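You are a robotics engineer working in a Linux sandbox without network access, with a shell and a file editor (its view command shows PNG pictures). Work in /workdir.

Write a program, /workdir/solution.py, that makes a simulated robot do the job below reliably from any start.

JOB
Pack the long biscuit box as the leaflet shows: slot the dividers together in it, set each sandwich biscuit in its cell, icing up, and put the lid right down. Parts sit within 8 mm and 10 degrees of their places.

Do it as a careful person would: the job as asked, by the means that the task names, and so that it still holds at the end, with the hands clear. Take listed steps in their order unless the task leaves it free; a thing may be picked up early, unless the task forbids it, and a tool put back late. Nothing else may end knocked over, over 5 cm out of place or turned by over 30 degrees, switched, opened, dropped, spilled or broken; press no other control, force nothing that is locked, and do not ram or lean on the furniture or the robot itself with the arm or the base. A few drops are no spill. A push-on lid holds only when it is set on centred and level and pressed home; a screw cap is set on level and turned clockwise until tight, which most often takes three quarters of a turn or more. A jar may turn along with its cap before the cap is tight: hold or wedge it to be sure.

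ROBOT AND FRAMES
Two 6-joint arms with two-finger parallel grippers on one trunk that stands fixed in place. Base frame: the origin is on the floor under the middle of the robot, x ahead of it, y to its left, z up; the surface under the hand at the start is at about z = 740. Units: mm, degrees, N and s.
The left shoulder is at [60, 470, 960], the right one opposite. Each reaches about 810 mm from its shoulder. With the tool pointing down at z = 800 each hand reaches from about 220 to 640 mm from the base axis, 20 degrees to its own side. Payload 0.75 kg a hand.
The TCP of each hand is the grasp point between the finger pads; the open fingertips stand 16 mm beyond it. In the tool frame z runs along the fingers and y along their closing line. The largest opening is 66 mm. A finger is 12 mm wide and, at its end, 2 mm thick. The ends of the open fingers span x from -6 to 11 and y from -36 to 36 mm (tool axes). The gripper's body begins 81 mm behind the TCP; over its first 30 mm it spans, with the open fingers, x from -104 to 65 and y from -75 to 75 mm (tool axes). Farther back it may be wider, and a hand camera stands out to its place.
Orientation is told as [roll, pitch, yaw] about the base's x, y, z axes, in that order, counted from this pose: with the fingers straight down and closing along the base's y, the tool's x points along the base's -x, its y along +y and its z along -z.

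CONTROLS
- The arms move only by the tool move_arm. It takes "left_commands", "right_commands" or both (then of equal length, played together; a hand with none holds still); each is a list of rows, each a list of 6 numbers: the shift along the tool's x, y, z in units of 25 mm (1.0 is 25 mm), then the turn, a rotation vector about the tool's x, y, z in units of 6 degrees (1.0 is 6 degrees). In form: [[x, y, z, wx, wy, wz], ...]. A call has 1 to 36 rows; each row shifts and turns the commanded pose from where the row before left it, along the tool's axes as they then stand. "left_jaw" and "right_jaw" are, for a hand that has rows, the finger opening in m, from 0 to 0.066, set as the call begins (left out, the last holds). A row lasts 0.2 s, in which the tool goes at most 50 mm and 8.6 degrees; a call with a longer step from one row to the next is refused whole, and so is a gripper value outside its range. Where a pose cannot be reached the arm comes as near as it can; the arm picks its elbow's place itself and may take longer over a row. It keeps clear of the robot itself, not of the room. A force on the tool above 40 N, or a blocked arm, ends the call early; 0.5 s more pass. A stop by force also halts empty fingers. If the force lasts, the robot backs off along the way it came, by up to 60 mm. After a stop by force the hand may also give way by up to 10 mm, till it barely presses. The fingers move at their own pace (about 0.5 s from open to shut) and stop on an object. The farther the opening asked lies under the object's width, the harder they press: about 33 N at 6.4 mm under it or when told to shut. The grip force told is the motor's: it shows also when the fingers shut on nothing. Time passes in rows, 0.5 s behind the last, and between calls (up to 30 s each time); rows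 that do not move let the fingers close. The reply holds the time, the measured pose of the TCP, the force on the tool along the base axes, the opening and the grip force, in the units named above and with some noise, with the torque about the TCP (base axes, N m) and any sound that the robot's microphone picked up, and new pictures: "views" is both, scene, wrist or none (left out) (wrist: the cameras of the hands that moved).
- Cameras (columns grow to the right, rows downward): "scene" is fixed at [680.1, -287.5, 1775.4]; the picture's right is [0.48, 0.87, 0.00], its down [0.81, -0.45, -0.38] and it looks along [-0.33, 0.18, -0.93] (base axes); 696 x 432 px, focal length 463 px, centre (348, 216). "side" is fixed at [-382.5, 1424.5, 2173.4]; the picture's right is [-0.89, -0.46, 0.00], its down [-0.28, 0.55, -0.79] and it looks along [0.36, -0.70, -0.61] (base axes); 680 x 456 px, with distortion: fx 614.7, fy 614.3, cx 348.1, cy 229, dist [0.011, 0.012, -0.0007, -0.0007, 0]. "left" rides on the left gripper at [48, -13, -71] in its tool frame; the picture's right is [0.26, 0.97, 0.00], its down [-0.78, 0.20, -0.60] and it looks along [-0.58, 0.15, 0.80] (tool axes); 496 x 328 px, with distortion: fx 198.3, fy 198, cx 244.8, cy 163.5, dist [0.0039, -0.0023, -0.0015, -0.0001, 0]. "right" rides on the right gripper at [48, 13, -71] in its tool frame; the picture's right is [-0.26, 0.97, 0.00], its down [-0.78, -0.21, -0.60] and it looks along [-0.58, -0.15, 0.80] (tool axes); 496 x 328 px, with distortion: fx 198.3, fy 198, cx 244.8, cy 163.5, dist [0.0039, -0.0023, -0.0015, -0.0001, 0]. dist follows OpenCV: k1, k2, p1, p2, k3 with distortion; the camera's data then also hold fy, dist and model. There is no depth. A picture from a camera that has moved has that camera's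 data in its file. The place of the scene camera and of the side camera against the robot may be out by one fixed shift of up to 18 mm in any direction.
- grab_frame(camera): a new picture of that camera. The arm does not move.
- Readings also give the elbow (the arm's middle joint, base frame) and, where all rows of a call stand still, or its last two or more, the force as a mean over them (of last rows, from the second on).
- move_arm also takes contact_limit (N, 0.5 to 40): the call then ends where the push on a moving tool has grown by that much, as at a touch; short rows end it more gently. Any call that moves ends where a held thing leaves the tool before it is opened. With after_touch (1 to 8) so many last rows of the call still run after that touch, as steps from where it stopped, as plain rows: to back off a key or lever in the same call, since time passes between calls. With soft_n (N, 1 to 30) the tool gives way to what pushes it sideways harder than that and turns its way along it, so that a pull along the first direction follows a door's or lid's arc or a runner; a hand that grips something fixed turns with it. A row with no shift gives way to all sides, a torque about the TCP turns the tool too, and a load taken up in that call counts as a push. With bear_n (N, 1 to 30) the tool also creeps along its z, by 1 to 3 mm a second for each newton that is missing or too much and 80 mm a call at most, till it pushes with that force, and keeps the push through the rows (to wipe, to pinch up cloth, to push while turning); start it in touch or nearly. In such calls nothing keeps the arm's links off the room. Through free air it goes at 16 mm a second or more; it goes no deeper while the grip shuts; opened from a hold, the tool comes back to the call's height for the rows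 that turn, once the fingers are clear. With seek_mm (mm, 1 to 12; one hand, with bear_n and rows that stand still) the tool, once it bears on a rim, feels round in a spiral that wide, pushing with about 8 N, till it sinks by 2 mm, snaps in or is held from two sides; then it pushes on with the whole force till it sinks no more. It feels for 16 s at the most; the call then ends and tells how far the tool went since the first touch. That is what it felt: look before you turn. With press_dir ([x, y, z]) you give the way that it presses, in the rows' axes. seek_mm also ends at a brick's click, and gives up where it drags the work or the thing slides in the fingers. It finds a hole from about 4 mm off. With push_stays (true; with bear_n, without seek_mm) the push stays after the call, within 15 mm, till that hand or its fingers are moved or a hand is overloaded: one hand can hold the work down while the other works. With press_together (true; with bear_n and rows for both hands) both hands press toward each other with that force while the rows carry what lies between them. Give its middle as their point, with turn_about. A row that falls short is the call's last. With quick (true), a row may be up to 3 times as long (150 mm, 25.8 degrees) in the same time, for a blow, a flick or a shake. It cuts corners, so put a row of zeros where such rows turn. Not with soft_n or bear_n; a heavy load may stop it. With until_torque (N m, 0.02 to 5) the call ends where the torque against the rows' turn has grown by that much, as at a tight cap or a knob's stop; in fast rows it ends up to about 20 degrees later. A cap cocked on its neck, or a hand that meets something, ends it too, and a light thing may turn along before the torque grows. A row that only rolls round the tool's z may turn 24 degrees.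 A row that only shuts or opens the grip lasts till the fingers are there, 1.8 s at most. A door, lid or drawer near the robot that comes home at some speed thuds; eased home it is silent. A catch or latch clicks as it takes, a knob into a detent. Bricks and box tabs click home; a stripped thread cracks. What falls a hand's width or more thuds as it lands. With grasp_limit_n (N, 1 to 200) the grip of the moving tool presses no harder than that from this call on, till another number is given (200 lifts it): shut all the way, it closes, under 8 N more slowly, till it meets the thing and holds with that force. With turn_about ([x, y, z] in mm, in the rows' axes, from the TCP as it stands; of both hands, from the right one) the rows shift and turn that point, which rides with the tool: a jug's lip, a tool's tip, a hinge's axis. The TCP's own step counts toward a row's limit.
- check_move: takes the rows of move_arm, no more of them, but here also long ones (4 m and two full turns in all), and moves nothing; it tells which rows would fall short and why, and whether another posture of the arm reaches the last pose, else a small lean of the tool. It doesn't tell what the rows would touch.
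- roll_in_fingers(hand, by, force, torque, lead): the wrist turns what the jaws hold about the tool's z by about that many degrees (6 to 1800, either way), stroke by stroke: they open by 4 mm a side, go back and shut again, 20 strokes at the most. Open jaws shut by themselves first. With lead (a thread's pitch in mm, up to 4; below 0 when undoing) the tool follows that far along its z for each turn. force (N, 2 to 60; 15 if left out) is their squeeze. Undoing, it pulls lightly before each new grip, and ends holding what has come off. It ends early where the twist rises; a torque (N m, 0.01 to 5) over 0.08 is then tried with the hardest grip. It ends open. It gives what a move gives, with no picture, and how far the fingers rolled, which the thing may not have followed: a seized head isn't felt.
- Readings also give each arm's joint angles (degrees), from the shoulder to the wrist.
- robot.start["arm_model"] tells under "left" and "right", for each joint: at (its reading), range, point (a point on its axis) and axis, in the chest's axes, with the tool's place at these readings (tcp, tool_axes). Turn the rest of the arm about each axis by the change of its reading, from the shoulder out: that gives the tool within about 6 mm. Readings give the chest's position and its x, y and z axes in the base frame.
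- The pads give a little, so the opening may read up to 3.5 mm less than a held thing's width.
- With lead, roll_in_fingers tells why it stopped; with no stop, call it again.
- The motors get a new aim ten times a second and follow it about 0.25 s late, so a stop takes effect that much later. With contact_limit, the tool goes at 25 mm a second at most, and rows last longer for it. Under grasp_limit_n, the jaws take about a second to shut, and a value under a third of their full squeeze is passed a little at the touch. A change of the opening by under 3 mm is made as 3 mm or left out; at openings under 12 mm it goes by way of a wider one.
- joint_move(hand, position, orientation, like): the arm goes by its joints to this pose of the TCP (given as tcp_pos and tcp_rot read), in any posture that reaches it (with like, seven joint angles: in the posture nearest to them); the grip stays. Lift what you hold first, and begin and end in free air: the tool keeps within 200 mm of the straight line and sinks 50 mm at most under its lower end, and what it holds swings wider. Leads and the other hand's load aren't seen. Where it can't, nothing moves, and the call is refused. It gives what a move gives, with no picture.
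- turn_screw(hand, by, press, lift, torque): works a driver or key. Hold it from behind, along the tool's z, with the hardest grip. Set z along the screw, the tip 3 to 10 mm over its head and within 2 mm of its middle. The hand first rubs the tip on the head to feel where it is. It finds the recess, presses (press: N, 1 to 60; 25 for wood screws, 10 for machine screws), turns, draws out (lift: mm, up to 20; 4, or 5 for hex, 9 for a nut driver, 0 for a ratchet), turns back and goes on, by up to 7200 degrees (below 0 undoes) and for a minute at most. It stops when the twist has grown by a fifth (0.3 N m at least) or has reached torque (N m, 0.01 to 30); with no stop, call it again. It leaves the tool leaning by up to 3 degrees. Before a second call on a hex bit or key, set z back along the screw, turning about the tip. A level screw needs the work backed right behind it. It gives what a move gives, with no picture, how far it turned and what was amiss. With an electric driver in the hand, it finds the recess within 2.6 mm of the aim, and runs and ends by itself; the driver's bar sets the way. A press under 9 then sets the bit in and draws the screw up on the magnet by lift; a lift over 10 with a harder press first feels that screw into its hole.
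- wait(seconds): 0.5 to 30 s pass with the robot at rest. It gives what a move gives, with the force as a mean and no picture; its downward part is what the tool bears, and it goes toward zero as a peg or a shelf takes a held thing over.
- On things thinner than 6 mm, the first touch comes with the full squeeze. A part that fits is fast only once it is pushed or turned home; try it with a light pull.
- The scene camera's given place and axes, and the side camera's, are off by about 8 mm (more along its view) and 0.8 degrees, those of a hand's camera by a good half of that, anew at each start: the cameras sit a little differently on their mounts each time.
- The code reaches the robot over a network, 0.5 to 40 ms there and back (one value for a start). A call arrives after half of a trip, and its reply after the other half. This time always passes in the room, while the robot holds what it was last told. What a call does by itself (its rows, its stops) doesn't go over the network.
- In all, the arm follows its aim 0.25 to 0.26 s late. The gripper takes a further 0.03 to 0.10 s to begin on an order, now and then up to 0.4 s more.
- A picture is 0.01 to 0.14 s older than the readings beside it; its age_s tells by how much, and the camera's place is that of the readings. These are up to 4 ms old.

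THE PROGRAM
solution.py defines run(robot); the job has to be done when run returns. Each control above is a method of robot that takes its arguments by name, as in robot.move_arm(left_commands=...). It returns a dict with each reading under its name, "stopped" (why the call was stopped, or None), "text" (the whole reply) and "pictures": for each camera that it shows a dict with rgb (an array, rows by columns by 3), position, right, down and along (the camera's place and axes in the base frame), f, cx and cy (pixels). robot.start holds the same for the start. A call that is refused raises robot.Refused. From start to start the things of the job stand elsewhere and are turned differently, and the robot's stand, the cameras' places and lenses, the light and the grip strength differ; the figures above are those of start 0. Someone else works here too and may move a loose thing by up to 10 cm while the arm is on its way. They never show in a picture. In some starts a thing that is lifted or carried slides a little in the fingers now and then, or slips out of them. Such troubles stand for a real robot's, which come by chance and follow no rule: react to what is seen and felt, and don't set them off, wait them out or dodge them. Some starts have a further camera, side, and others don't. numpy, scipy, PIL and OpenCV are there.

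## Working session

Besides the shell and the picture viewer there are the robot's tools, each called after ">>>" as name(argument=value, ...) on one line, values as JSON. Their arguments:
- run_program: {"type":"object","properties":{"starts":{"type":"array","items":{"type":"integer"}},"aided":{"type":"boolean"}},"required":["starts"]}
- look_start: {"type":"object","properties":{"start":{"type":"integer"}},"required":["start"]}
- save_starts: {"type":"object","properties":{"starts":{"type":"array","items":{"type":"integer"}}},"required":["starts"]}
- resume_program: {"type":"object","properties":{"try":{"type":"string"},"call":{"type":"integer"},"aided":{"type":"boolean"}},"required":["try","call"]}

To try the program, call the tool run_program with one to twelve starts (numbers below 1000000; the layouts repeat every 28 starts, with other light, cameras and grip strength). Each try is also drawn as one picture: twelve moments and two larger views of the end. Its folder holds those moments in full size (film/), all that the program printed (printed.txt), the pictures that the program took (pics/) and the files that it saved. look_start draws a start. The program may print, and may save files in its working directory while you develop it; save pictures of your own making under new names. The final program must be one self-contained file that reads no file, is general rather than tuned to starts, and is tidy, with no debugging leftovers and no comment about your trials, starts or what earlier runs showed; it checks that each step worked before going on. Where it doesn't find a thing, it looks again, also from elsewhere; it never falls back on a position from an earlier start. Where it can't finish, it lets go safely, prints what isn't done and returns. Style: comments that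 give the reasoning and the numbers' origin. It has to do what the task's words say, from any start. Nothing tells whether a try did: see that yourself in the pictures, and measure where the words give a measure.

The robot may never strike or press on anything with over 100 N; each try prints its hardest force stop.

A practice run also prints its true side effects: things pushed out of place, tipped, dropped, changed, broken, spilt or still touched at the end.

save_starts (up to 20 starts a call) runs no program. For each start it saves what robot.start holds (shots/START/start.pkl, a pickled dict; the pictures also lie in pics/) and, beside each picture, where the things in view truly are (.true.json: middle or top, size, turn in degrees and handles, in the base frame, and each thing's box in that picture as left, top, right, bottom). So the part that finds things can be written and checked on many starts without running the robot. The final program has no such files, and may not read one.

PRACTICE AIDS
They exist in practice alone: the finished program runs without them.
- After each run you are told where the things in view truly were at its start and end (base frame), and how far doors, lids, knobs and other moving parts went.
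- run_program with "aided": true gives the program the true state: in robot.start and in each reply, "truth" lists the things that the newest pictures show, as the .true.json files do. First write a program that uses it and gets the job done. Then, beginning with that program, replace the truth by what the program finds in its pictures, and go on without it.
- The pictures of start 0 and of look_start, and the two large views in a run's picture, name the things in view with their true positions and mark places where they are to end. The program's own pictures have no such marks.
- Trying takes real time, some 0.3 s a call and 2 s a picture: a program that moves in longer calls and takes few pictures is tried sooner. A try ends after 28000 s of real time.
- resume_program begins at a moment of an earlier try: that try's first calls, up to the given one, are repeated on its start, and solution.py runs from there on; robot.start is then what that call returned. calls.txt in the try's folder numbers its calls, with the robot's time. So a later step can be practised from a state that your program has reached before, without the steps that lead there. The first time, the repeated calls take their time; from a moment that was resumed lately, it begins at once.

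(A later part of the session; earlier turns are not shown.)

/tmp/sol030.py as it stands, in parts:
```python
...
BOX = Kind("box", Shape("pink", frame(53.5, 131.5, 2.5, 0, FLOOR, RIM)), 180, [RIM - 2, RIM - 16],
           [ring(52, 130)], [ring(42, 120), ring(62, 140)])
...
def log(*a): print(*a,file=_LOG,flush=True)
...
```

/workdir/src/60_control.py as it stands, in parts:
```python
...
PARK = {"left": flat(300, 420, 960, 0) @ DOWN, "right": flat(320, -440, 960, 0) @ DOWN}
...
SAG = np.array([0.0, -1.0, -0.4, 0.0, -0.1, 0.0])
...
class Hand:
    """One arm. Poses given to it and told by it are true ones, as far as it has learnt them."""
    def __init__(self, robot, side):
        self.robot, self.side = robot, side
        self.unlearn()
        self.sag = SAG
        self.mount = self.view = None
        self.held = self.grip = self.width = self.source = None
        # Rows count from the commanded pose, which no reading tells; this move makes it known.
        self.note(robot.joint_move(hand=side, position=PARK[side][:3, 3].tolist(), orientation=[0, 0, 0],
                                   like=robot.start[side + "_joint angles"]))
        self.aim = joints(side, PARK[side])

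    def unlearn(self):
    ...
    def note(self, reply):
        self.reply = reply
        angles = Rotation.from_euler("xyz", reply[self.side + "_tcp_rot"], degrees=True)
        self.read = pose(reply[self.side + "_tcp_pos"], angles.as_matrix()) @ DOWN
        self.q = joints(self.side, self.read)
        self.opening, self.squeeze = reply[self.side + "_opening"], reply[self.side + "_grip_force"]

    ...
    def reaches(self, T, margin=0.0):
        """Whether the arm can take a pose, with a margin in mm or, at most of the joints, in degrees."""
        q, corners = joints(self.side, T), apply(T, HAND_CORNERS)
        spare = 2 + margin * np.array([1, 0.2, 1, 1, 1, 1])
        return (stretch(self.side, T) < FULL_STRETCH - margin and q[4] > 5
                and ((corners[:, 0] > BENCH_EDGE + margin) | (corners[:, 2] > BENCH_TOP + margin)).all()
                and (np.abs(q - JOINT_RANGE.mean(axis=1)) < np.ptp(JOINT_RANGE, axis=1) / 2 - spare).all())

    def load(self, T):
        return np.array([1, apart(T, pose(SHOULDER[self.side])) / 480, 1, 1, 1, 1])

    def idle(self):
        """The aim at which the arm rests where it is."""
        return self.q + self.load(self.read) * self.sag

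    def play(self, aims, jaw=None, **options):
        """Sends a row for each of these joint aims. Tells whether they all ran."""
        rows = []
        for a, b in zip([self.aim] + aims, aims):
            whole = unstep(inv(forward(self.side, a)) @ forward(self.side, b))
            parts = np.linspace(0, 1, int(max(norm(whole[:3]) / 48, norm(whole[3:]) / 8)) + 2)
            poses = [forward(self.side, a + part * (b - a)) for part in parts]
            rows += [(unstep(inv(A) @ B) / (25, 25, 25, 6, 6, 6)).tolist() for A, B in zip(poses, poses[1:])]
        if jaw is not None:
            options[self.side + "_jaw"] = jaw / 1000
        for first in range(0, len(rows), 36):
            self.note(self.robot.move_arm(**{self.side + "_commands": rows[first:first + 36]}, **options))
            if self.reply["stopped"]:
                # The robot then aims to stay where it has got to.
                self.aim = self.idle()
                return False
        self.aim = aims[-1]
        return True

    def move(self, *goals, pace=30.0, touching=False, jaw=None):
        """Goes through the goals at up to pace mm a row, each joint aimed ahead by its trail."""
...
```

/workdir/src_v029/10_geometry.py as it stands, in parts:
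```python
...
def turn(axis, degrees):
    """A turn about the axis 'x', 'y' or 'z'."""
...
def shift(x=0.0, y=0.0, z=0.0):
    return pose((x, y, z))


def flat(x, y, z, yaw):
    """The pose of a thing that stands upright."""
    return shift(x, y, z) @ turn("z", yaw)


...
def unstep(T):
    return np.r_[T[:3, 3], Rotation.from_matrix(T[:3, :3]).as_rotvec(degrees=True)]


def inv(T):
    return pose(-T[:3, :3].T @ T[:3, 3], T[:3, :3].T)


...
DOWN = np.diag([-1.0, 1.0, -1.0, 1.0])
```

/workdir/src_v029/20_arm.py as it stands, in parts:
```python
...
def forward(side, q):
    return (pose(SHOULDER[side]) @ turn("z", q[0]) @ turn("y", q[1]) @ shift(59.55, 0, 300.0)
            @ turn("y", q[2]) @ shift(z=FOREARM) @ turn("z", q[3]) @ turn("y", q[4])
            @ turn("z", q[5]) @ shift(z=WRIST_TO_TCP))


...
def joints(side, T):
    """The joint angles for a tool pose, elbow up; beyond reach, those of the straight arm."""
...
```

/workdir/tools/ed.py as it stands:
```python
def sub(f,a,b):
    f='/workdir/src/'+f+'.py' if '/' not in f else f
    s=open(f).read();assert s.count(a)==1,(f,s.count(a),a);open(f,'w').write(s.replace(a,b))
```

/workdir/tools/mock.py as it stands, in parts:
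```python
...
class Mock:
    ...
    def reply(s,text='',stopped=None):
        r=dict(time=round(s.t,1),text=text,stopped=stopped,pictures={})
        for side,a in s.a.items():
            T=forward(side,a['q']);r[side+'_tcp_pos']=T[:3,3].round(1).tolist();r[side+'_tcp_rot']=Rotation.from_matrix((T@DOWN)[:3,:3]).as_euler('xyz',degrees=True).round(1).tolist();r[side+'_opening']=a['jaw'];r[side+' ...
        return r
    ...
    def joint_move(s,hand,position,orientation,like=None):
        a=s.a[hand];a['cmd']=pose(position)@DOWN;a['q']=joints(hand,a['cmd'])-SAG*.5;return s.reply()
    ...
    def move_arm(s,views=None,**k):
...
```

View /workdir/v/a.png

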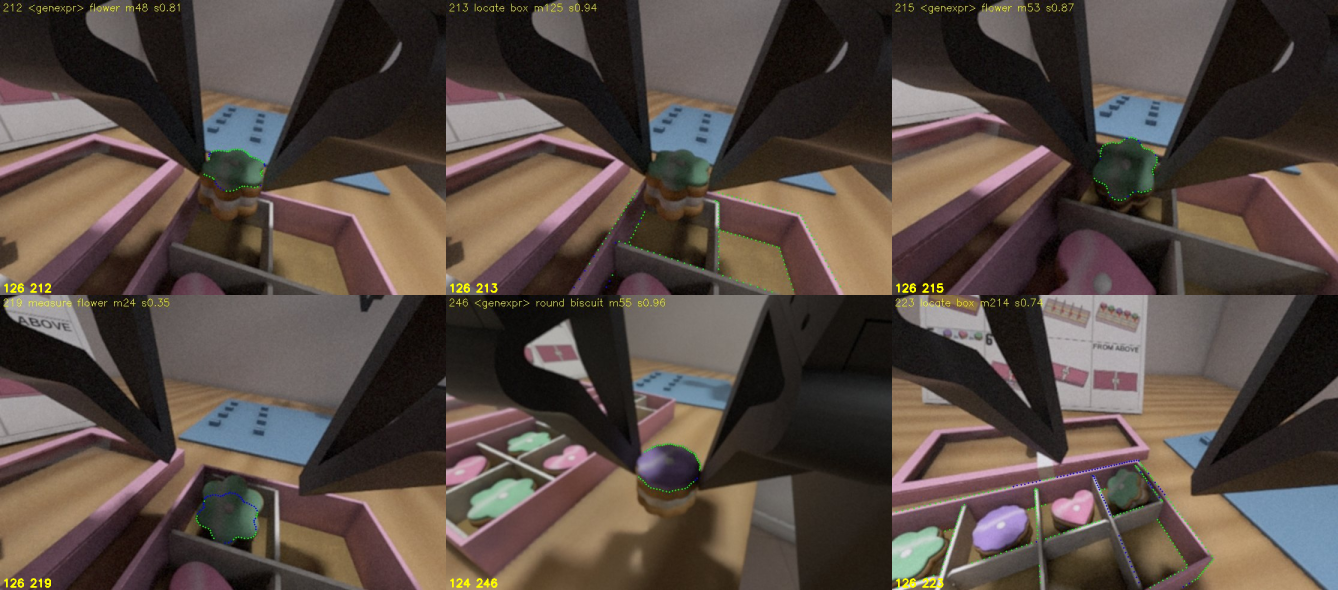

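```bash
cd /workdir; L=runs/042_start127/log.txt; n=$(grep -n "TROUBLE" $L | head -1 | cut -d: -f1); m=$(head -$n $L | grep -n "BOTTOM" | tail -1 | cut -d: -f1); sed -n "$((m-22)),$((m+12))p" $L | cut -c1-160; grep "^shut" runs/042_start118/log.txt | cut -c1-30 | tr '\n' ';'; echo; head -c 600 runs/042_start118/printed.txt; cat tools/sum.py | head -40
```

```text
   fit 215 locate box m163 s0.75 pic 74 
   fit 216 locate box m165 s0.76 pic 74 
      -> box [362.0 -162.4 740.0] yaw 8.81 tilt 0.00 0.00 off [ 0.02 -0.18 -0.09  0.67  0.41  0.88]
   IN BOX flower [30.1 -93.9 49.2] yaw -0.74 tilt 3.24 0.11
      mv r by [-2.89 -8.39 -1.25] err [ 1.65  3.55 -1.05] str 378 sag [ 0.2  -0.72 -0.41 -1.    0.72  1.  ]
look 75 right t=624.8 open 30.7 sq 3.7 [405.9 -255.2 800.0] yaw 98.59 tilt -0.65 -28.04
   fit 217 <genexpr> flower m55 s0.95 pic 75 [-0.7  -0.46  1.18  0.53 -0.25 -0.61]
   fit 218 <genexpr> flower m58 s0.95 pic 75 [-1.6  -0.88  2.64  0.85 -1.02 -0.82]
   fit 219 locate box m172 s0.72 pic 75 
   fit 220 locate box m169 s0.71 pic 75 
   fit 221 locate box m170 s0.71 pic 75 
      -> box [361.6 -162.4 740.0] yaw 8.47 tilt 0.00 0.00 off [ 0.02 -0.16 -0.07  0.74  0.49  0.91]
   IN BOX flower [29.3 -97.5 46.1] yaw 0.74 tilt 1.64 -1.15
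      mv r by [-2.32 -5.04 -8.07] err [ 0.06  3.83 -0.76] str 377 sag [ 0.19 -0.85 -0.38 -1.    0.7   1.  ]
      mv r by [-0.06 -3.83  0.76] err [-0.89  3.96 -0.14] str 377 sag [ 0.18 -0.95 -0.37 -1.    0.61  1.  ]
      mv r by [ 0.89 -3.96  0.14] err [1.73 4.29 1.56] str 377 sag [ 0.18 -0.98 -0.36 -1.    0.66  1.  ]
      mv r by [-1.73 -4.29 -1.56] err [0.41 4.5  1.48] str 377 sag [ 0.17 -1.02 -0.34 -1.    0.62  1.  ]
      mv r by [-0.41 -4.5  -1.48] err [0.82 3.94 1.54] str 377 sag [ 0.16 -1.05 -0.3  -1.    0.58  1.  ]
      mv r by [-0.82 -3.94 -1.54] err [0.25 3.69 1.95] str 377 sag [ 0.16 -0.99 -0.42 -1.    0.68  1.  ]
      mv r by [-0.25 -3.69 -1.95] err [-0.92  4.03  0.8 ] str 377 sag [ 0.18 -1.03 -0.48 -1.    0.63  1.  ]
      mv r by [  0.92  -4.03 -20.93] err [1.96 4.56 2.8 ] str 376 sag [ 0.18 -1.03 -0.48 -1.    0.63  1.  ]
look 76 right t=642.7 open 30.7 sq 3.7 [405.1 -255.7 774.1] yaw 98.41 tilt -0.30 -27.75
BOTTOM
   fit 222 <genexpr> flower m14 s0.24 pic 76 [-0.28 -0.36 -3.95  0.02 -5.94 -5.39]
   fit 223 <genexpr> flower m52 s0.83 pic 76 [ -2.88  -0.44  -0.17   0.14 -25.23   1.72]
      mv r by [ 0.    0.   12.15] err [1.74 4.23 2.11] str 377 sag [ 0.18 -1.03 -0.48 -1.    0.63  1.  ]
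look 77 right t=647.6 open 65.5 sq 0.0 [406.5 -247.2 791.5] yaw 99.03 tilt -1.02 -30.17
   fit 224 locate box m207 s0.63 pic 77 
   fit 225 locate box m208 s0.63 pic 77 
   fit 226 locate box m210 s0.63 pic 77 
      -> box [363.7 -162.5 740.1] yaw 8.41 tilt 0.00 0.00 off [ 0.02 -0.15 -0.07  0.68  0.43  0.82]
   fit 227 measure flower m19 s0.26 pic 77 [ 1.15  3.83  0.89 -0.69  0.42 -1.09]
   fit 228 measure flower m13 s0.18 pic 77 [ 1.51 -0.34 -0.85  0.03  0.69 -1.21]
   MEASURED flower None
      mv r by [-15.86 -12.97  52.79] err [ 3.06 -1.26  2.22] str 405 sag [ 0.33 -0.81 -0.67 -1.    0.9   1.  ]
shut right 0.7 33.0 (200.0,) [;shut right 0.7 33.0 (200.0,) [;shut right 0.7 33.3 (200.0,) [;shut right 0.7 33.3 (200.0,) [;shut right 0.7 32.8 (200.0,) [;shut left 30.0 3.4 (2.5,) [455;shut left 28.8 3.7 (2.5,) [421;shut left 30.0 4.4 (2.5,) [499;shut left 28.3 5.2 (2.5,) [390;shut right 32.9 3.0 (2.5,) [27;shut left 30.2 3.3 (2.5,) [324;shut right 28.6 4.3 (2.5,) [27;shut left 27.6 4.1 (2.5,) [371;shut left 32.6 1.6 (2.5,) [360;shut right 0.7 33.6 () [378.3 ;shut left 30.7 4.7 (2.5,) [485;shut left 28.6 4.0 (2.5,) [308;shut right 28.6 4.3 (2.5,) [27;shut left 26.6 3.0 (2.5,) [295;shut right 28.8 2.0 (2.5,) [27;shut right 45.1 21.7 (25.0,) [;
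The box is packed and its lid is down.
import json,pickle,glob
for s in range(28):
    T={}
    for c in ['scene','left','right','side']:
        try: t=json.load(open(f'shots/{s}/pics/000_{c}.true.json'))
        except: continue
        for th in t['things']: T[(th['name'],tuple(th['centre']))]=th
    st=pickle.load(open(f'shots/{s}/start.pkl','rb'))
    print('==',s, st['pictures']['scene']['position'],st['pictures']['scene']['f'],st['pictures']['scene']['rgb'].shape, st['pictures']['left']['rgb'].shape, st['pictures']['left']['f'],list(st['pictures']), st['chest position'], st['arm_model']['left']['point'][1])
    for k,th in sorted(T.items()):
        if 'biscuit' in k[0] and 'box' not in k[0]: continue
        print('  ',th['name'],th['centre'],th['size'],th['yaw'])
    B=[th for k,th in sorted(T.items()) if 'sandwich' in k[0]]
    print('   ',[(b['name'][0],int(b['centre'][0]),int(b['centre'][1]),int(b['yaw'])) for b in B], B[0]['size'],B[0]['foot_top_z'])
```

```bash
cd /workdir; L=runs/042_start127/log.txt; n=$(grep -n "TROUBLE" $L | head -1 | cut -d: -f1); head -$n $L | grep -n "mv r\|STOP\|SOUND\|shut r\|look.*right" | tail -48 | head -32 | cut -c1-150
```

```text
540:shut right 31.7 2.3 (2.5,) [366.2 67.1 752.7] yaw 41.24 tilt -0.28 -13.87
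541:      mv r by [ 0.    0.   48.79] err [-0.25  0.08  0.91] str 572 sag [ 0.02 -0.12 -0.85  0.03  0.86  0.13]
542:      mv r by [  36.99 -282.59   -1.36] err [2.52 5.69 0.72] str 380 sag [ 0.06 -0.21 -0.74 -0.67  0.9   0.78]
543:look 68 right t=568.2 open 31.7 sq 2.3 [406.9 -209.0 803.1] yaw 52.53 tilt 0.54 -15.69
549:      mv r by [-4.55 -6.89 -5.29] err [ 0.52  2.2  -0.38] str 382 sag [ 0.11 -0.23 -0.8  -1.    0.9   1.  ]
550:look 69 right t=570.3 open 31.7 sq 2.4 [403.6 -213.6 798.0] yaw 53.20 tilt 0.33 -14.13
558:      mv r by [-0.82 -2.08 -9.87] err [2.61 3.5  1.29] str 380 sag [ 0.14 -0.26 -0.71 -1.    0.9   1.  ]
559:      mv r by [-2.61 -3.5  -1.29] err [ 0.61  2.97 -0.65] str 380 sag [ 0.16 -0.33 -0.68 -1.    0.9   1.  ]
560:      mv r by [-0.61 -2.97  0.65] err [ 0.61  3.17 -0.95] str 380 sag [ 0.17 -0.42 -0.64 -1.    0.9   1.  ]
561:      mv r by [-0.61 -3.17  0.95] err [1.87 3.54 0.9 ] str 380 sag [ 0.18 -0.42 -0.66 -1.    0.9   1.  ]
562:      mv r by [-1.87 -3.54 -0.9 ] err [2.06 3.31 0.39] str 380 sag [ 0.2  -0.45 -0.65 -1.    0.9   1.  ]
563:      mv r by [-2.06 -3.31 -0.39] err [2.29 4.57 0.9 ] str 380 sag [ 0.22 -0.51 -0.55 -1.    0.9   1.  ]
564:      mv r by [-2.29 -4.57 -0.9 ] err [1.35 3.07 0.86] str 380 sag [ 0.24 -0.53 -0.5  -1.    0.9   1.  ]
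565:      mv r by [ -1.35  -3.07 -19.39] err [1.71 3.28 0.26] str 379 sag [ 0.24 -0.53 -0.5  -1.    0.9   1.  ]
566:look 70 right t=588.0 open 31.7 sq 2.6 [404.1 -211.9 769.6] yaw 52.48 tilt 0.21 -14.24
570:      mv r by [ 0.    0.   18.46] err [-0.08  3.56  1.06] str 381 sag [ 0.24 -0.53 -0.5  -1.    0.9   1.  ]
571:look 71 right t=593.3 open 65.8 sq 0.1 [404.8 -206.5 790.1] yaw 52.76 tilt 0.95 -15.52
579:      mv r by [-18.73  -6.08  53.83] err [ 1.02 -0.85  0.85] str 428 sag [ 0.28 -0.41 -0.63 -0.99  0.9   1.  ]
580:look 72 right t=597.5 open 65.8 sq 0.1 [386.5 -213.3 844.6] yaw -0.09 tilt 0.38 -0.21
598:      mv r by [-83.23 360.1  -56.11] err [ 1.9  -0.14  2.66] str 568 sag [ 0.26 -0.4  -0.46 -0.66  0.71  0.9 ]
599:look 73 right t=603.1 open 65.8 sq 0.2 [305.9 147.3 789.9] yaw 85.66 tilt -1.06 -27.20
602:      mv r by [ -3.81  -2.55 -12.68] err [0.97 1.18 4.4 ] str 561 sag [ 0.22 -0.26 -0.5  -0.45  0.8   0.83]
603:      mv r by [-0.97 -1.18 -4.4 ] err [-1.11 -0.26 -1.34] str 561 sag [ 0.18 -0.27 -0.54 -0.36  0.82  0.87]
604:      mv r by [1.11 0.26 1.34] err [ 0.22  0.37 -0.63] str 561 sag [ 0.15 -0.32 -0.47 -0.24  0.81  0.85]
605:      mv r by [ -0.22  -0.37 -15.37] err [ 0.06 -0.19 -0.32] str 561 sag [ 0.15 -0.32 -0.47 -0.24  0.81  0.85]
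606:shut right 30.7 3.6 (2.5,) [302.0 141.6 755.4] yaw 85.30 tilt -0.32 -27.92
607:      mv r by [ 0.    0.   46.89] err [ 1.09 -0.71  2.39] str 561 sag [ 0.15 -0.32 -0.47 -0.24  0.81  0.85]
608:      mv r by [ 103.21 -397.91   -2.88] err [-1.42  6.43 -1.22] str 379 sag [ 0.14 -0.56 -0.42 -1.    0.66  1.  ]
609:look 74 right t=622.4 open 30.7 sq 3.1 [407.4 -250.9 802.1] yaw 97.80 tilt -0.13 -29.74
617:      mv r by [-2.89 -8.39 -1.25] err [ 1.65  3.55 -1.05] str 378 sag [ 0.2  -0.72 -0.41 -1.    0.72  1.  ]
618:look 75 right t=624.8 open 30.7 sq 3.7 [405.9 -255.2 800.0] yaw 98.59 tilt -0.65 -28.04
626:      mv r by [-2.32 -5.04 -8.07] err [ 0.06  3.83 -0.76] str 377 sag [ 0.19 -0.85 -0.38 -1.    0.7   1.  ]
```

```bash
cd /workdir; cat > tools/t45.py <<'E'
import pickle,sys,numpy as np
np.set_printoptions(suppress=True,precision=2,linewidth=200)
D=pickle.load(open(f'runs/{sys.argv[1]}/dbg.pkl','rb'))
side=sys.argv[2];a,b=map(float,sys.argv[3:5])
M=[m for m in D['moves'] if m['side']==side]
for i,m in enumerate(M):
    if a<=i<b: print(i,m['by'],'tcp',m['T'][:3,3].round(0),'q',m['q'].round(0),'q-aim',m['q']-m['aim'],m['held'])
print(len(M))
E
python3 tools/t45.py 042_start124 left 0 0; python3 - <<'E'
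import pickle,numpy as np,glob
np.set_printoptions(suppress=True,precision=2,linewidth=200)
for f in sorted(glob.glob('runs/042_*/dbg.pkl')):
    D=pickle.load(open(f,'rb'))
    for side in('left','right'):
        M=[m for m in D['moves'] if m['side']==side]
        d=np.array([m['q']-m['aim'] for m in M]);n=len(d)
        print(f[14:17],side[0],n,' | '.join(str(np.median(d[i*n//4:(i+1)*n//4],axis=0).round(1)) for i in (0,2,3)))
E
```

```text
156
116 l 135 [-0.1  0.7  0.3 -0.1  0.2 -0. ] | [ 0.1  0.5  0.7 -0.1 -0.1  0.2] | [ 0.1  0.5  1.  -0.1 -0.3  0.2]
116 r 197 [ 0.   0.6  0.3  0.4  0.3 -0.3] | [-0.3  0.8  0.1  0.2  0.2  0.1] | [-0.3  0.7  0.6  0.2 -0.1  0.2]
117 l 109 [-0.1  0.7  0.4 -0.   0.1 -0.1] | [-0.3  0.7  0.8 -0.2 -0.2 -0.1] | [-0.3  0.5  0.9 -0.2 -0.3 -0.1]
117 r 198 [-0.   0.6  0.1  0.   0.3  0.1] | [-0.   0.4  0.9  0.1 -0.1  0. ] | [ 0.1  0.5  1.  -0.  -0.3  0.2]
118 l 123 [-0.1  0.8  0.4  0.1 -0.  -0.1] | [-0.1  0.5  1.1  0.  -0.4  0.1] | [ 0.   0.6  1.  -0.1 -0.5  0.2]
118 r 154 [-0.   0.4  0.4 -0.   0.1 -0.1] | [-0.1  0.5  0.7 -0.  -0.2  0. ] | [ 0.1  0.3  1.2  0.  -0.3  0.3]
119 l 78 [ 0.2  0.5  0.8 -0.  -0.  -0.1] | [ 0.1  0.4  1.2  0.2 -0.3 -0.2] | [ 0.2  0.6  1.1  0.1 -0.2 -0.2]
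119 r 188 [ 0.   0.5  0.6 -0.   0.  -0.1] | [ 0.   0.4  1.  -0.3 -0.2  0.1] | [ 0.   0.4  1.4 -0.4 -0.6  0.4]
120 l 138 [0.1 0.6 0.4 0.1 0.1 0.1] | [-0.   0.8  0.4 -0.  -0.2  0.1] | [-0.1  1.   0.3 -0.2 -0.3  0.4]
120 r 132 [-0.1  0.6  0.3 -0.1  0.2  0. ] | [-0.3  0.6  0.6 -0.2  0.  -0.2] | [-0.1  0.7  0.9 -0.2 -0.3 -0.2]
121 l 115 [-0.1  0.6  0.9  0.  -0.  -0. ] | [-0.2  0.7  0.5  0.3  0.1 -0.6] | [-0.2  0.8  0.1  0.2  0.2 -0.5]
121 r 218 [ 0.   0.7  0.2  0.   0.1 -0. ] | [-0.1  0.9  0.3  0.1 -0.2 -0.4] | [-0.1  0.8  0.8  0.2 -0.4 -0.6]
122 l 112 [-0.1  0.8  0.3  0.1  0.2 -0.3] | [-0.2  0.7  0.1  0.   0.2 -0.2] | [-0.2  0.8  0.3  0.1  0.2 -0.4]
122 r 195 [-0.1  0.4  0.5 -0.   0.1 -0.2] | [-0.2  0.4  0.8  0.  -0.1 -0.4] | [-0.1  0.3  1.2  0.2 -0.5 -0.5]
123 l 110 [-0.   0.7  0.5  0.   0.2 -0. ] | [ 0.1  1.2  0.1 -0.2  0.3  0.1] | [ 0.   1.3 -0.2 -0.   0.2  0.1]
123 r 230 [ 0.2  0.4  0.6 -0.   0.   0.1] | [ 0.1  0.6  0.4 -0.3  0.2  0.3] | [ 0.2  0.7  0.3 -0.3  0.3  0.3]
124 l 156 [0.2 0.6 0.7 0.  0.2 0. ] | [ 0.3 -1.5  0.7 -0.2  1.5  0.2] | [ 0.2 -1.6  0.8 -0.2  1.5 -0.1]
124 r 130 [ 0.   0.4  0.6  0.  -0.   0. ] | [ 0.   0.7  0.6 -0.1 -0.   0.3] | [ 0.   0.6  0.4 -0.1 -0.1  0.3]
125 l 82 [ 0.3  0.5  0.9 -0.   0.   0.1] | [ 0.1  0.4  1.1  0.1 -0.1  0. ] | [ 0.2  0.4  1.   0.2 -0.1 -0.1]
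125 r 220 [-0.   0.6  0.4 -0.1 -0.1  0.2] | [-0.1  1.   0.3 -0.2 -0.5  0. ] | [ 0.   1.4  0.2 -0.2 -0.7  0. ]
126 l 73 [ 0.   0.4  0.2 -0.  -0.  -0. ] | [-0.1  0.5  0.2 -0.2  0.1 -0.1] | [ 0.1  0.9  0.2 -0.1  0.4  0.1]
126 r 136 [ 0.   0.5  0.8  0.1  0.1 -0.1] | [ 0.2  0.6  0.8 -0.  -0.1  0.3] | [ 0.2  0.6  0.8 -0.1 -0.2  0.2]
127 l 42 [ 0.3  0.6  0.9  0.1 -0.1  0.2] | [ 0.3  0.6  0.8 -0.1 -0.1  0.1] | [ 0.2  0.7  0.8 -0.1  0.1  0. ]
127 r 258 [-0.   0.5  0.6 -0.1 -0.  -0.1] | [-0.1 -0.4  0.4  0.7 -1.3 -0.9] | [-0.4 -0.3  0.7  1.3 -1.9 -1. ]
```

```bash
cd /workdir; cp solution.py /tmp/sol042.py; python3 - <<'E'
import pickle,numpy as np
np.set_printoptions(suppress=True,precision=2,linewidth=200)
D=pickle.load(open('runs/042_start124/dbg.pkl','rb'))
M=[m for m in D['moves'] if m['side']=='left']
for i,m in enumerate(M):
    if abs(m['T'][0,3]-261)<25 and abs(m['T'][1,3]+82)<25: print(i,m['by'],m['T'][:3,3],m['q'],m['q']-m['aim'],list(m['aim']))
D=pickle.load(open('runs/042_start127/dbg.pkl','rb'))
M=[m for m in D['moves'] if m['side']=='right']
for i,m in enumerate(M):
    if 150<i<200 and m['by']=='carry': print(i,m['T'][:3,3].round(),m['q'].round(),(m['q']-m['aim']).round(1),m['held'])
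E
```

```text
0 carry [269.  -84.4 912. ] [-75.71  41.11  59.15  21.2   65.46 -57.28] [ 0.25  0.53  1.03 -0.04  0.16 -0.4 ] [np.float64(-75.95915620306324), np.float64(40.57350032166211), np.float64(58.11764831576072), np.float64(21.241648526310783), np.float64(65.29525031313048), np.float64(-56.87292604880494)]
30 carry [259.01 -79.13 820.55] [-73.55  47.63  63.55  12.86  57.94 -29.39] [ 0.45  0.69  0.8  -0.23  0.02  0.64] [np.float64(-73.99785374669226), np.float64(46.94716562896891), np.float64(62.75024137419644), np.float64(13.0949011330689), np.float64(57.920316615137885), np.float64(-30.02513638210625)]
31 carry [258.26 -77.42 775.03] [-73.53  50.92  67.27  13.44  50.45 -30.54] [-0.04  0.06  0.52  0.24  0.07 -0.32] [np.float64(-73.49126708067519), np.float64(50.864262174388394), np.float64(66.7422634723284), np.float64(13.202109990877288), np.float64(50.37905933524641), np.float64(-30.227753294248437)]
32 carry [256.02 -77.2  811.14] [-73.54  47.36  66.57  12.23  54.88 -29.42] [ 0.17  1.97  0.84 -0.22  0.42  0.18] [np.float64(-73.70821571957292), np.float64(45.38537824803692), np.float64(65.73258758245692), np.float64(12.456110435476994), np.float64(54.456829635509465), np.float64(-29.59645787638397)]
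44 carry [258.63 -76.34 814.74] [-72.23  47.14  65.77   8.25  56.01 -11.55] [ 0.45  0.21  1.18 -0.2   0.13  0.38] [np.float64(-72.67290266353484), np.float64(46.92157322963033), np.float64(64.58425454277656), np.float64(8.447195206741386), np.float64(55.882547658950116), np.float64(-11.933922357063247)]
45 carry [257.87 -77.08 775.51] [-72.16  51.07  66.6    7.98  51.39 -11.07] [-0.07 -0.29  0.17  0.07  1.14 -0.17] [np.float64(-72.09067044278811), np.float64(51.36911267363258), np.float64(66.43158283115773), np.float64(7.9089453406313694), np.float64(50.25516902774068), np.float64(-10.902002352222034)]
46 carry [257.05 -75.08 810.9 ] [-72.22  47.58  65.95   7.99  56.1  -10.81] [ 0.14  1.31  0.96  0.17  0.67 -0.19] [np.float64(-72.36428158217868), np.float64(46.270227027057565), np.float64(64.98944550453146), np.float64(7.8187598569095025), np.float64(55.42804635086261), np.float64(-10.621319375295842)]
91 carry [259.38 -75.45 818.92] [-70.55  42.46  75.47   2.    43.58   8.3 ] [ 0.63 -0.53  1.12  0.02  0.97 -0.05] [np.float64(-71.17546493727214), np.float64(42.991467083501334), np.float64(74.35353491683901), np.float64(1.982923139460296), np.float64(42.60680399879326), np.float64(8.35078000109011)]
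92 carry [259.44 -77.68 778.39] [-70.69  47.27  75.05   2.21  39.71   7.94] [ 0.61 -1.38  1.25 -0.19  1.39  0.1 ] [np.float64(-71.30707846223233), np.float64(48.64797066583932), np.float64(73.79723048406467), np.float64(2.4033444935512525), np.float64(38.3164892093733), np.float64(7.833143955088503)]
93 carry [259.43 -78.62 814.4 ] [-70.83  43.96  73.55   2.94  44.98   6.98] [ 0.27  0.72  0.3   0.26  1.93 -0.14] [np.float64(-71.09520589321676), np.float64(43.23344204591523), np.float64(73.24917760487581), np.float64(2.684232002369443), np.float64(43.04848611008282), np.float64(7.1180461060842894)]
153 [ 351. -141.  785.] [48. 33. 99. -1. 48. 39.] [-0.1 -0.6  0.2  0.8 -1.1 -0.8] None
156 [ 353. -139.  807.] [48. 30. 98. -0. 51. 39.] [-0.1  0.9  0.8  0.5 -1.2 -0.9] None
157 [364.  65. 807.] [62. 56. 50. -7. 61. 23.] [-0.4 -1.   1.5 -0.1 -1.2  0.3] None
158 [364.  66. 792.] [62. 57. 51. -7. 59. 23.] [ 0.2 -0.8  0.1 -0.3 -0.8  0.4] None
160 [363.  67. 776.] [62. 58. 51. -7. 56. 23.] [ 0.2 -1.   1.4 -0.3 -1.5  0.3] None
163 [363.  64. 821.] [62. 54. 50. -6. 63. 22.] [-0.   1.   1.3 -0.1 -0.9  0.3] heart
164 [ 403. -214.  820.] [ 34.  21. 113.  10.  32. -27.] [ 0.   1.   0.1  2.2 -1.5 -2. ] heart
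165 [ 401. -217.  816.] [ 34.  21. 113.   9.  33. -27.] [-0.4 -0.4  0.9  2.3 -1.8 -2.6] heart
166 [ 403. -216.  808.] [ 34.  23. 113.   9.  31. -26.] [-0.4 -0.3  0.1  2.4 -1.3 -2.4] heart
173 [ 402. -216.  788.] [ 35.  25. 114.   9.  28. -27.] [-0.4  0.  -0.1  2.1 -1.3 -2.2] heart
174 [ 401. -210.  807.] [ 35.  23. 114.  11.  30. -28.] [-0.2  1.   1.   2.6 -1.5 -2.7] None
175 [ 387. -213.  864.] [ 38.  20. 102.  -0.  58.  37.] [-0.6  0.1  1.4  0.8 -1.7 -1.5] None
176 [305. 140. 809.] [ 66.  57.  51.  11.  46. -27.] [-0.4 -0.5  0.4 -0.2 -0.4 -0.4] None
177 [301. 135. 795.] [ 66.  56.  56.  12.  42. -28.] [ 0.1  1.1  0.2 -0.2 -0.9 -0.4] None
180 [300. 134. 774.] [ 66.  58.  56.  13.  40. -29.] [ 0.1 -0.6  0.3 -0.2 -1.  -0.5] None
181 [302. 132. 821.] [ 65.  53.  56.  12.  45. -27.] [-0.2  1.   1.3 -0.1 -1.2 -0.7] flower
182 [ 406. -260.  817.] [  17.   24.  114.   42.   46. -113.] [ 0.1  1.   0.3  2.9 -0.4 -2.4] flower
183 [ 407. -264.  817.] [  17.   23.  114.   40.   45. -112.] [-0.5  1.6 -0.   3.4 -0.8 -3.6] flower
184 [ 404. -265.  808.] [  18.   24.  114.   40.   44. -111.] [-0.4  0.4 -0.1  2.7 -0.5 -3.1] flower
191 [ 406. -264.  791.] [  18.   27.  114.   42.   42. -115.] [-0.2  0.3  0.3  3.  -0.3 -3.2] flower
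192 [ 408. -257.  807.] [  18.   25.  114.   44.   44. -116.] [-0.2  1.5  0.7  2.8 -0.7 -3. ] None
193 [ 393. -262.  865.] [ 32.  16. 108.  -0.  54.  32.] [-0.9  0.7  1.5  1.1 -2.  -1.4] None
194 [ 403. -273.  865.] [ 30.  17. 107.  -0.  55. -21.] [-0.3 -0.4  1.4  1.2 -1.9 -0.8] None
195 [ 400. -251.  865.] [ 33.  18. 105.   0.  56.  82.] [-0.6 -0.6  1.6  1.1 -1.9 -1. ] None
196 [ 365. -281.  958.] [ 32.   2. 107.  -1.  69.  11.] [-0.6 -0.2  2.   1.1 -2.1 -0.8] None
197 [ 395. -308.  954.] [ 26.   6. 104.  -0.  70. -50.] [-0.7 -0.8  2.   1.4 -1.8 -0.8] None
198 [ 370. -238.  956.] [ 37.   8. 101.  -0.  70.  71.] [-0.8 -1.1  2.1  0.9 -2.  -1.2] None
199 [ 378. -146.  957.] [46. 20. 83. -1. 76. 25.] [-0.7 -1.6  2.7  0.7 -2.  -0.4] None
```

```bash
cd /workdir; cat > /tmp/e.py <<'E'
exec(open('tools/ed.py').read())
sub('60_control','''        # Rows count from the commanded pose, which no reading tells; this move makes it known.
        self.note(robot.joint_move(hand=side, position=PARK[side][:3, 3].tolist(), orientation=[0, 0, 0],
                                   like=robot.start[side + "_joint angles"]))
        self.aim = joints(side, PARK[side])
''','''        self.note(robot.start)
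        self.anchor(joints(side, PARK[side]))
''')
sub('60_control','''    def play(self, aims, jaw=None, **options):''','''    def anchor(self, aim):
        """Rows count from the commanded pose, which no reading tells and which slowly strays from
        their sum. A move by the joints, in free air, makes it known."""
        T = forward(self.side, aim) @ DOWN
        angles = Rotation.from_matrix(T[:3, :3]).as_euler("xyz", degrees=True)
        self.note(self.robot.joint_move(hand=self.side, position=T[:3, 3].tolist(), orientation=angles.tolist(),
                                        like=self.reply[self.side + "_joint angles"]))
        self.aim = aim

    def play(self, aims, jaw=None, **options):''')
E
python3 /tmp/e.py; cat > tools/x_anchor.py <<'E'

def run(robot):
    np.set_printoptions(suppress=True,precision=2,linewidth=200)
    h=Hand(robot,'right');rng=np.random.default_rng(0)
    P=flat(400,-250,900,40)@turn('y',-15)@DOWN
    def probe(tag):
        out=[]
        for _ in range(3):
            h.sag=SAG;h.move(shift(z=30)@P,touching=True);h.move(P,pace=4,touching=True);out.append(unstep(inv(P)@h.T))
        print(tag,np.mean(out,axis=0),np.std(out,axis=0))
    probe('start')
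    for k in range(4):
        for i in range(25):
            T=flat(rng.uniform(300,480),rng.uniform(-400,0),rng.uniform(880,950),rng.uniform(-20,80))@turn('y',-rng.uniform(0,30))@DOWN
            if h.reaches(T,10): h.move(T,pace=45,touching=True)
        probe('after25')
    T=flat(330,50,900,70)@turn('y',-25)@DOWN;h.move(T,touching=True)
    a,t=h.T,h.reply['time'];h.anchor(h.idle());print('anchor',h.reply['time']-t,unstep(inv(a)@h.T),h.reply['text'][:200]);probe('anchored')
    a,t=h.T,h.reply['time'];h.anchor(h.idle());print('anchor',h.reply['time']-t,unstep(inv(a)@h.T));probe('anchored')
    for v in (0.004,0.0004):
        a=h.T
        for _ in range(5): h.note(robot.move_arm(right_commands=[[0,0,0,0,0,v]]*36))
        print(v*6*180,unstep(inv(a)@h.T))
E
tools/build.sh src/*.py tools/x_anchor.py; cat src/10_geometry.py | sed -n 1,88p | grep -n -A12 "def unstep\|def step"; cat src/20_arm.py
```

```text
1591 solution.py
43:def step(v):
44-    """A shift v[:3] together with a rotation vector v[3:]."""
45-    return pose(v[:3], cv2.Rodrigues(np.radians(np.array(v[3:], float)))[0])
46-
47-
48-def about(point, T):
49-    """The turn T, made about a point."""
50-    return pose(point) @ T @ inv(pose(point))
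51-
52-
53:def unstep(T):
54-    return np.r_[T[:3, 3], Rotation.from_matrix(T[:3, :3]).as_rotvec(degrees=True)]
55-
56-
57-def inv(T):
58-    return pose(-T[:3, :3].T @ T[:3, 3], T[:3, :3].T)
59-
60-
61-def apply(T, points):
62-    return np.asarray(points, float) @ T[:3, :3].T + T[:3, 3]
63-
64-
65-def yaw_of(T):
# ---------------------------------------------------------------------------------------------
# The arm, from robot.start["arm_model"]: waist, shoulder, elbow and a three-axis wrist.
# ---------------------------------------------------------------------------------------------

SHOULDER = {"left": np.array([60.0, 470.0, 960.0]), "right": np.array([60.0, -470.0, 960.0])}
UPPER_ARM = np.hypot(59.55, 300.0)
ELBOW_CRANK = np.degrees(np.arctan2(59.55, 300.0))
FOREARM = 300.0
WRIST_TO_TCP = 199.8


def forward(side, q):
    return (pose(SHOULDER[side]) @ turn("z", q[0]) @ turn("y", q[1]) @ shift(59.55, 0, 300.0)
            @ turn("y", q[2]) @ shift(z=FOREARM) @ turn("z", q[3]) @ turn("y", q[4])
            @ turn("z", q[5]) @ shift(z=WRIST_TO_TCP))


def stretch(side, T):
    """The distance from the shoulder to the wrist; the arm is straight at 606."""
    return norm(T[:3, 3] - WRIST_TO_TCP * T[:3, 2] - SHOULDER[side])


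def joints(side, T):
    """The joint angles for a tool pose, elbow up; beyond reach, those of the straight arm."""
    wrist = T[:3, 3] - WRIST_TO_TCP * T[:3, 2] - SHOULDER[side]
    d = np.clip(norm(wrist), 100.0, UPPER_ARM + FOREARM - 0.01)
    waist = np.degrees(np.arctan2(wrist[1], wrist[0]))
    lean = np.degrees(np.arctan2(norm(wrist[:2]), wrist[2]))
    upper = lean - np.degrees(np.arccos((UPPER_ARM ** 2 + d * d - FOREARM ** 2) / (2 * UPPER_ARM * d)))
    fore = lean + np.degrees(np.arccos((FOREARM ** 2 + d * d - UPPER_ARM ** 2) / (2 * FOREARM * d)))
    M = (turn("z", waist) @ turn("y", fore)).T @ T
    hand = np.degrees([np.arctan2(M[1, 2], M[0, 2]), np.arccos(np.clip(M[2, 2], -1, 1)),
                       np.arctan2(M[2, 1], -M[2, 0])])
    return np.r_[waist, upper - ELBOW_CRANK, fore - upper + ELBOW_CRANK, hand]
```

>>> run_program(starts=[127])

```text
start 127: the program ran to its end; ended at 401 s after 156 calls; force stops 0; side effects: none; picture: runs/043_start127/film.png
truly, at the start (base frame, mm): long biscuit box middle [360.0, -172.0, 757.0], turned -83.0 degrees; long divider middle [347.0, -476.0, 759.0], turned -87.0 degrees; short divider middle [472.0, -394.0, 759.0], turned 3.0 degrees; short divider middle [475.0, -444.0, 759.0], turned 3.0 degrees; short divider middle [478.0, -494.0, 759.0], turned 3.0 degrees; short divider middle [481.0, -544.0, 759.0], turned 3.0 degrees; heart sandwich biscuit middle [366.0, 69.0, 754.0], turned -95.0 degrees; flower sandwich biscuit middle [311.0, 206.0, 754.0], turned -95.0 degrees; round sandwich biscuit middle [503.0, 124.0, 754.0], turned -95.0 degrees; heart sandwich biscuit middle [377.0, 201.0, 754.0], turned -95.0 degrees; flower sandwich biscuit middle [431.0, 64.0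, 754.0], turned -95.0 degrees; flower sandwich biscuit middle [305.0, 140.0, 754.0], turned -95.0 degrees; heart sandwich biscuit middle [442.0, 195.0, 754.0], turned -95.0 degrees; round sandwich biscuit middle [497.0, 58.0, 754.0], turned -95.0 degrees; flower sandwich biscuit middle [371.0, 135.0, 754.0], turned -95.0 degrees; heart sandwich biscuit middle [300.0, 75.0, 754.0], turned -95.0 degrees
truly, at the end (base frame, mm): long biscuit box middle [360.0, -172.0, 757.0], turned -83.0 degrees; long divider middle [347.0, -476.0, 759.0], turned -87.0 degrees; short divider middle [472.0, -394.0, 759.0], turned 3.0 degrees; short divider middle [475.0, -444.0, 759.0], turned 3.0 degrees; short divider middle [478.0, -494.0, 759.0], turned 3.0 degrees; short divider middle [481.0, -544.0, 759.0], turned 3.0 degrees; heart sandwich biscuit middle [366.0, 69.0, 754.0], turned -95.0 degrees; flower sandwich biscuit middle [311.0, 206.0, 754.0], turned -95.0 degrees; round sandwich biscuit middle [503.0, 124.0, 754.0], turned -95.0 degrees; heart sandwich biscuit middle [377.0, 201.0, 754.0], turned -95.0 degrees; flower sandwich biscuit middle [431.0, 64.0, 754.0], turned -95.0 degrees; flower sandwich biscuit middle [305.0, 140.0, 754.0], turned -95.0 degrees; heart sandwich biscuit middle [442.0, 195.0, 754.0], turned -95.0 degrees; round sandwich biscuit middle [497.0, 58.0, 754.0], turned -95.0 degrees; flower sandwich biscuit middle [371.0, 135.0, 754.0], turned -95.0 degrees; heart sandwich biscuit middle [300.0, 75.0, 754.0], turned -95.0 degrees
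start [ 0.06 -0.05  0.05  0.03  0.2   0.  ] [0.23 0.48 0.29 0.13 0.14 0.14]
after25 [ 0.29 -0.66  0.13  0.15  0.33 -0.19] [0.18 0.02 0.49 0.13 0.09 0.24]
after25 [ 0.53 -0.23  1.06  0.18  0.17 -0.32] [0.63 0.42 0.63 0.15 0.05 0.16]
after25 [ 1.41 -0.89  1.35  0.24  0.17 -0.23] [0.43 0.7  0.48 0.19 0.12 0.18]
after25 [ 0.87 -1.36  0.52  0.32  0.27 -0.16] [0.05 0.42 0.36 0.07 0.05 0.09]
anchor 0.8000000000000114 [-0.91 -0.58  0.18 -0.1  -0.3  -0.  ] time: 299.0
left_tcp_pos: [332.1, 93.1, 1023.3]
left_tcp_rot: [0.7, 1.1, -1.4]
left_contact_force: [-1.4, -0.7, 0.0]
left_moment: [0.06, 0.07, -0.1]
left_opening: 66.0
left_grip_force: 0.1
left_joint 
anchored [ 0.63  0.01 -0.13  0.05  0.13 -0.06] [0.35 0.54 0.47 0.16 0.09 0.18]
anchor 0.6999999999999886 [ 0.53  0.03  0.07 -0.1   0.2  -0.  ]
anchored [ 0.33  0.17  0.43 -0.    0.23  0.  ] [0.38 0.23 0.07 0.07 0.09 0.08]
4.32 [ 3.3   0.31  3.79 -0.1   0.38  3.1 ]
0.43200000000000005 [ 1.32  0.25  0.39 -0.    0.1   0.  ]
```

```bash
cd /workdir; cat > tools/t46.py <<'E'
import re,sys,glob,numpy as np
np.set_printoptions(suppress=True,precision=1,linewidth=200)
R=[]
num=r'-?\d+\.?\d*'
for f in sorted(sum((glob.glob(f'runs/{r}_*/log.txt') for r in sys.argv[1:]),[])):
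    L=open(f).read().split('\n')
    for i,l in enumerate(L):
        if l!='BOTTOM': continue
        lk=L[i-1];side=lk.split()[2];v=[float(x) for x in re.findall(num,lk.split('[')[1])];yaw,lean=v[3],-v[5]
        err=np.array([float(x) for x in re.findall(num,L[i-2].split('err')[1])][:3])
        j=max(k for k in range(i) if 'IN BOX' in L[k]);name=L[j].split()[2];p=[float(x) for x in re.findall(num,L[j].split('[')[1])]
        b0=[float(x) for x in re.findall(num,L[j-1].split('[')[1])]
        k=next(k for k in range(i,len(L)) if '-> box' in L[k]);b1=[float(x) for x in re.findall(num,L[k].split('[')[1])]
        k=next(k for k in range(i,len(L)) if 'MEASURED' in L[k])
        m=[float(x) for x in re.findall(num,L[k].split('[')[1])] if 'None' not in L[k] else [np.nan]*3
        a=np.radians(yaw);u=np.array([np.cos(a),np.sin(a)]);w=np.array([-u[1],u[0]]);a2=np.radians(yaw-b0[3]);ub=np.array([np.cos(a2),np.sin(a2)]);wb=np.array([-ub[1],ub[0]])
        R.append((f[5:8]+'_'+f.split('start')[1].split('/')[0],side[0],name[0],round(p[0]/26),round(p[1]/52),round(yaw-b0[3]),round(lean),ub@m[:2],wb@m[:2],m[2],u@err[:2],u@(np.array(b1[:2])-b0[:2])))
for lo,hi in ((-5,4),(4,11),(11,18),(18,25),(25,40)):
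    A=np.array([r[7:] for r in R if lo<=r[6]<hi]);
    if len(A): print(lo,hi,len(A),'nan',np.isnan(A[:,0]).sum(),'mean fwd,side,z,armerr,boxshift',np.nanmean(A,axis=0),'sd',np.nanstd(A,axis=0))
for r in R:
    if r[6]>=18 or not abs(r[7])<3: print(*r[:7],np.array(r[7:]))
E
python3 tools/t46.py 030 042
```

```text
-5 4 52 nan 0 mean fwd,side,z,armerr,boxshift [-0.5 -0.2 -0.1  0.3 -0.2] sd [1.3 1.2 0.8 0.8 1. ]
4 11 28 nan 1 mean fwd,side,z,armerr,boxshift [ 0.1  0.2 -0.   0.3 -0.2] sd [1.7 1.6 0.7 1.5 1. ]
11 18 19 nan 0 mean fwd,side,z,armerr,boxshift [ 0.8  0.   0.4 -0.  -0.4] sd [1.3 1.2 2.4 1.5 1.1]
18 25 25 nan 0 mean fwd,side,z,armerr,boxshift [ 0.9 -0.2 -0.  -0.4 -0.1] sd [1.3 1.4 0.6 1.2 1. ]
25 40 18 nan 2 mean fwd,side,z,armerr,boxshift [ 1.8  0.   0.7 -0.3  0.2] sd [1.4 0.9 0.7 1.4 1.7]
030_113 l h 1 -1 -42 27 [ 0.1  1.1  0.2 -0.7 -0.5]
030_113 l r -1 0 -46 14 [ 3.  -0.5 -1.3  0.7 -0.5]
030_113 l f -1 -1 -89 20 [ 0.6  0.6 -1.5 -0.3 -0.6]
030_115 r h 1 2 43 22 [3.2 0.3 0.7 0.5 0. ]
030_115 l f 1 1 -31 21 [ 0.1 -0.8 -0.3 -2.3 -1.3]
030_115 l r 1 0 -46 30 [ 0.3 -0.8 -0.4 -2.9 -1.8]
030_115 r h 1 -1 45 22 [ 0.8 -0.3  0.1  0.2  1.3]
030_115 l h -1 1 -44 15 [ 3.2 -1.3 -0.   1.1  0.4]
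030_115 l r -1 0 -29 30 [ 1.8  1.   0.6 -0.9  0. ]
030_92 l r 1 0 -46 23 [ 1.8  0.7 -1.7 -1.2 -0.5]
030_92 l f -1 2 -89 -1 [-3.2 -0.1  1.5 -0.4 -0.1]
030_92 l f -1 -1 -90 26 [ 0.9 -0.9  0.6 -1.   3.2]
030_94 r h 1 2 45 20 [-1.3 -3.5 -0.8 -1.4  0.9]
030_94 l f 1 1 -31 21 [ 0.8  0.1  0.1 -0.2  0.9]
030_94 l r 1 0 -46 28 [ 1.  -0.7  1.4 -0.8 -0.4]
042_116 l f 1 1 -31 20 [-1.  -1.5 -0.1 -2.5 -1.2]
042_116 l r 1 0 -45 29 [ 3.  -0.9  0.9  0.8 -0.8]
042_116 l r -1 0 -31 21 [ 1.1  1.6 -0.1 -2.3  0.9]
042_117 r h 1 2 43 21 [0.5 1.3 0.2 0.  0.9]
042_117 l f -1 2 -31 26 [ 0.6 -0.4  1.4 -0.5  0.9]
042_118 l f 1 1 -31 22 [ 2.8 -0.9 -0.7 -1.1 -0.5]
042_118 l r 1 0 -46 30 [ 3.2  1.2  0.3 -0.4 -2.2]
042_118 l h -1 1 -46 10 [-3.2 -1.2 -0.2 -1.9 -2.2]
042_118 l r -1 0 -30 18 [-0.1 -2.5 -0.3 -2.4  0.3]
042_119 l f 1 1 -90 28 [ 5.1 -0.  -0.8 -0.   1.4]
042_119 r f 1 -2 91 27 [ 2.1 -0.   0.6 -0.9 -0.9]
042_119 l h -1 1 -46 20 [-0.6  1.1 -0.1  0.  -0.2]
042_120 l r 1 0 -45 21 [ 0.3 -0.1  0.3 -0.7 -1.9]
042_120 l f -1 -1 -90 18 [ 0.4 -0.1  0.6 -0.1 -0.2]
042_121 r h 1 2 43 21 [3.4 1.  1.1 1.9 0.2]
042_121 l f 1 1 -30 35 [ 3.   0.2  2.1 -0.7  1.4]
042_121 l f -1 2 -30 22 [ 2.4  0.8 -0.  -0.2  0.1]
042_121 l h -1 1 -46 27 [ 0.1  0.4  1.1 -1.1  0. ]
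042_122 r h 1 2 42 20 [ 0.7  0.2  0.  -0.2 -0.3]
042_122 l f 1 1 -30 20 [-0.5  0.1  0.6 -0.9  1.2]
042_122 l r 1 0 -45 28 [ 2.1  0.3  0.6 -0.  -1.2]
042_122 l r -1 0 -30 21 [-0.2 -0.7  0.   0.4 -0.4]
042_123 r h 1 2 44 29 [ 2.7  1.6  0.8 -0.2 -0.9]
042_123 l f -1 2 -29 28 [ 1.9  0.3  1.3 -1.5  0.4]
042_124 l f 1 1 -29 28 [ 0.3 -1.6  0.9 -0.8 -0.3]
042_124 r h 1 -1 43 21 [ 1.2  1.2  0.4  0.6 -1.3]
042_124 l h -1 1 -40 19 [-0.9 -3.9 -0.4 -1.5 -2.9]
042_125 r h 1 2 44 21 [ 1.6 -0.5  0.3  0.6  0.2]
042_125 r f 1 1 31 22 [ 3.2 -0.7 -0.4  1.2  0.6]
042_126 l f 1 -2 -90 28 [nan nan nan 1.4 4.9]
042_127 r f 1 1 29 20 [1.4 0.4 0.8 1.5 0.6]
042_127 r r 1 0 44 10 [5.8 3.6 1.2 4.6 3.2]
042_127 r f 1 -2 90 28 [ nan  nan  nan  4.2 -0.4]
042_127 r f 1 -2 30 7 [ nan  nan  nan  5.  -0.3]
```

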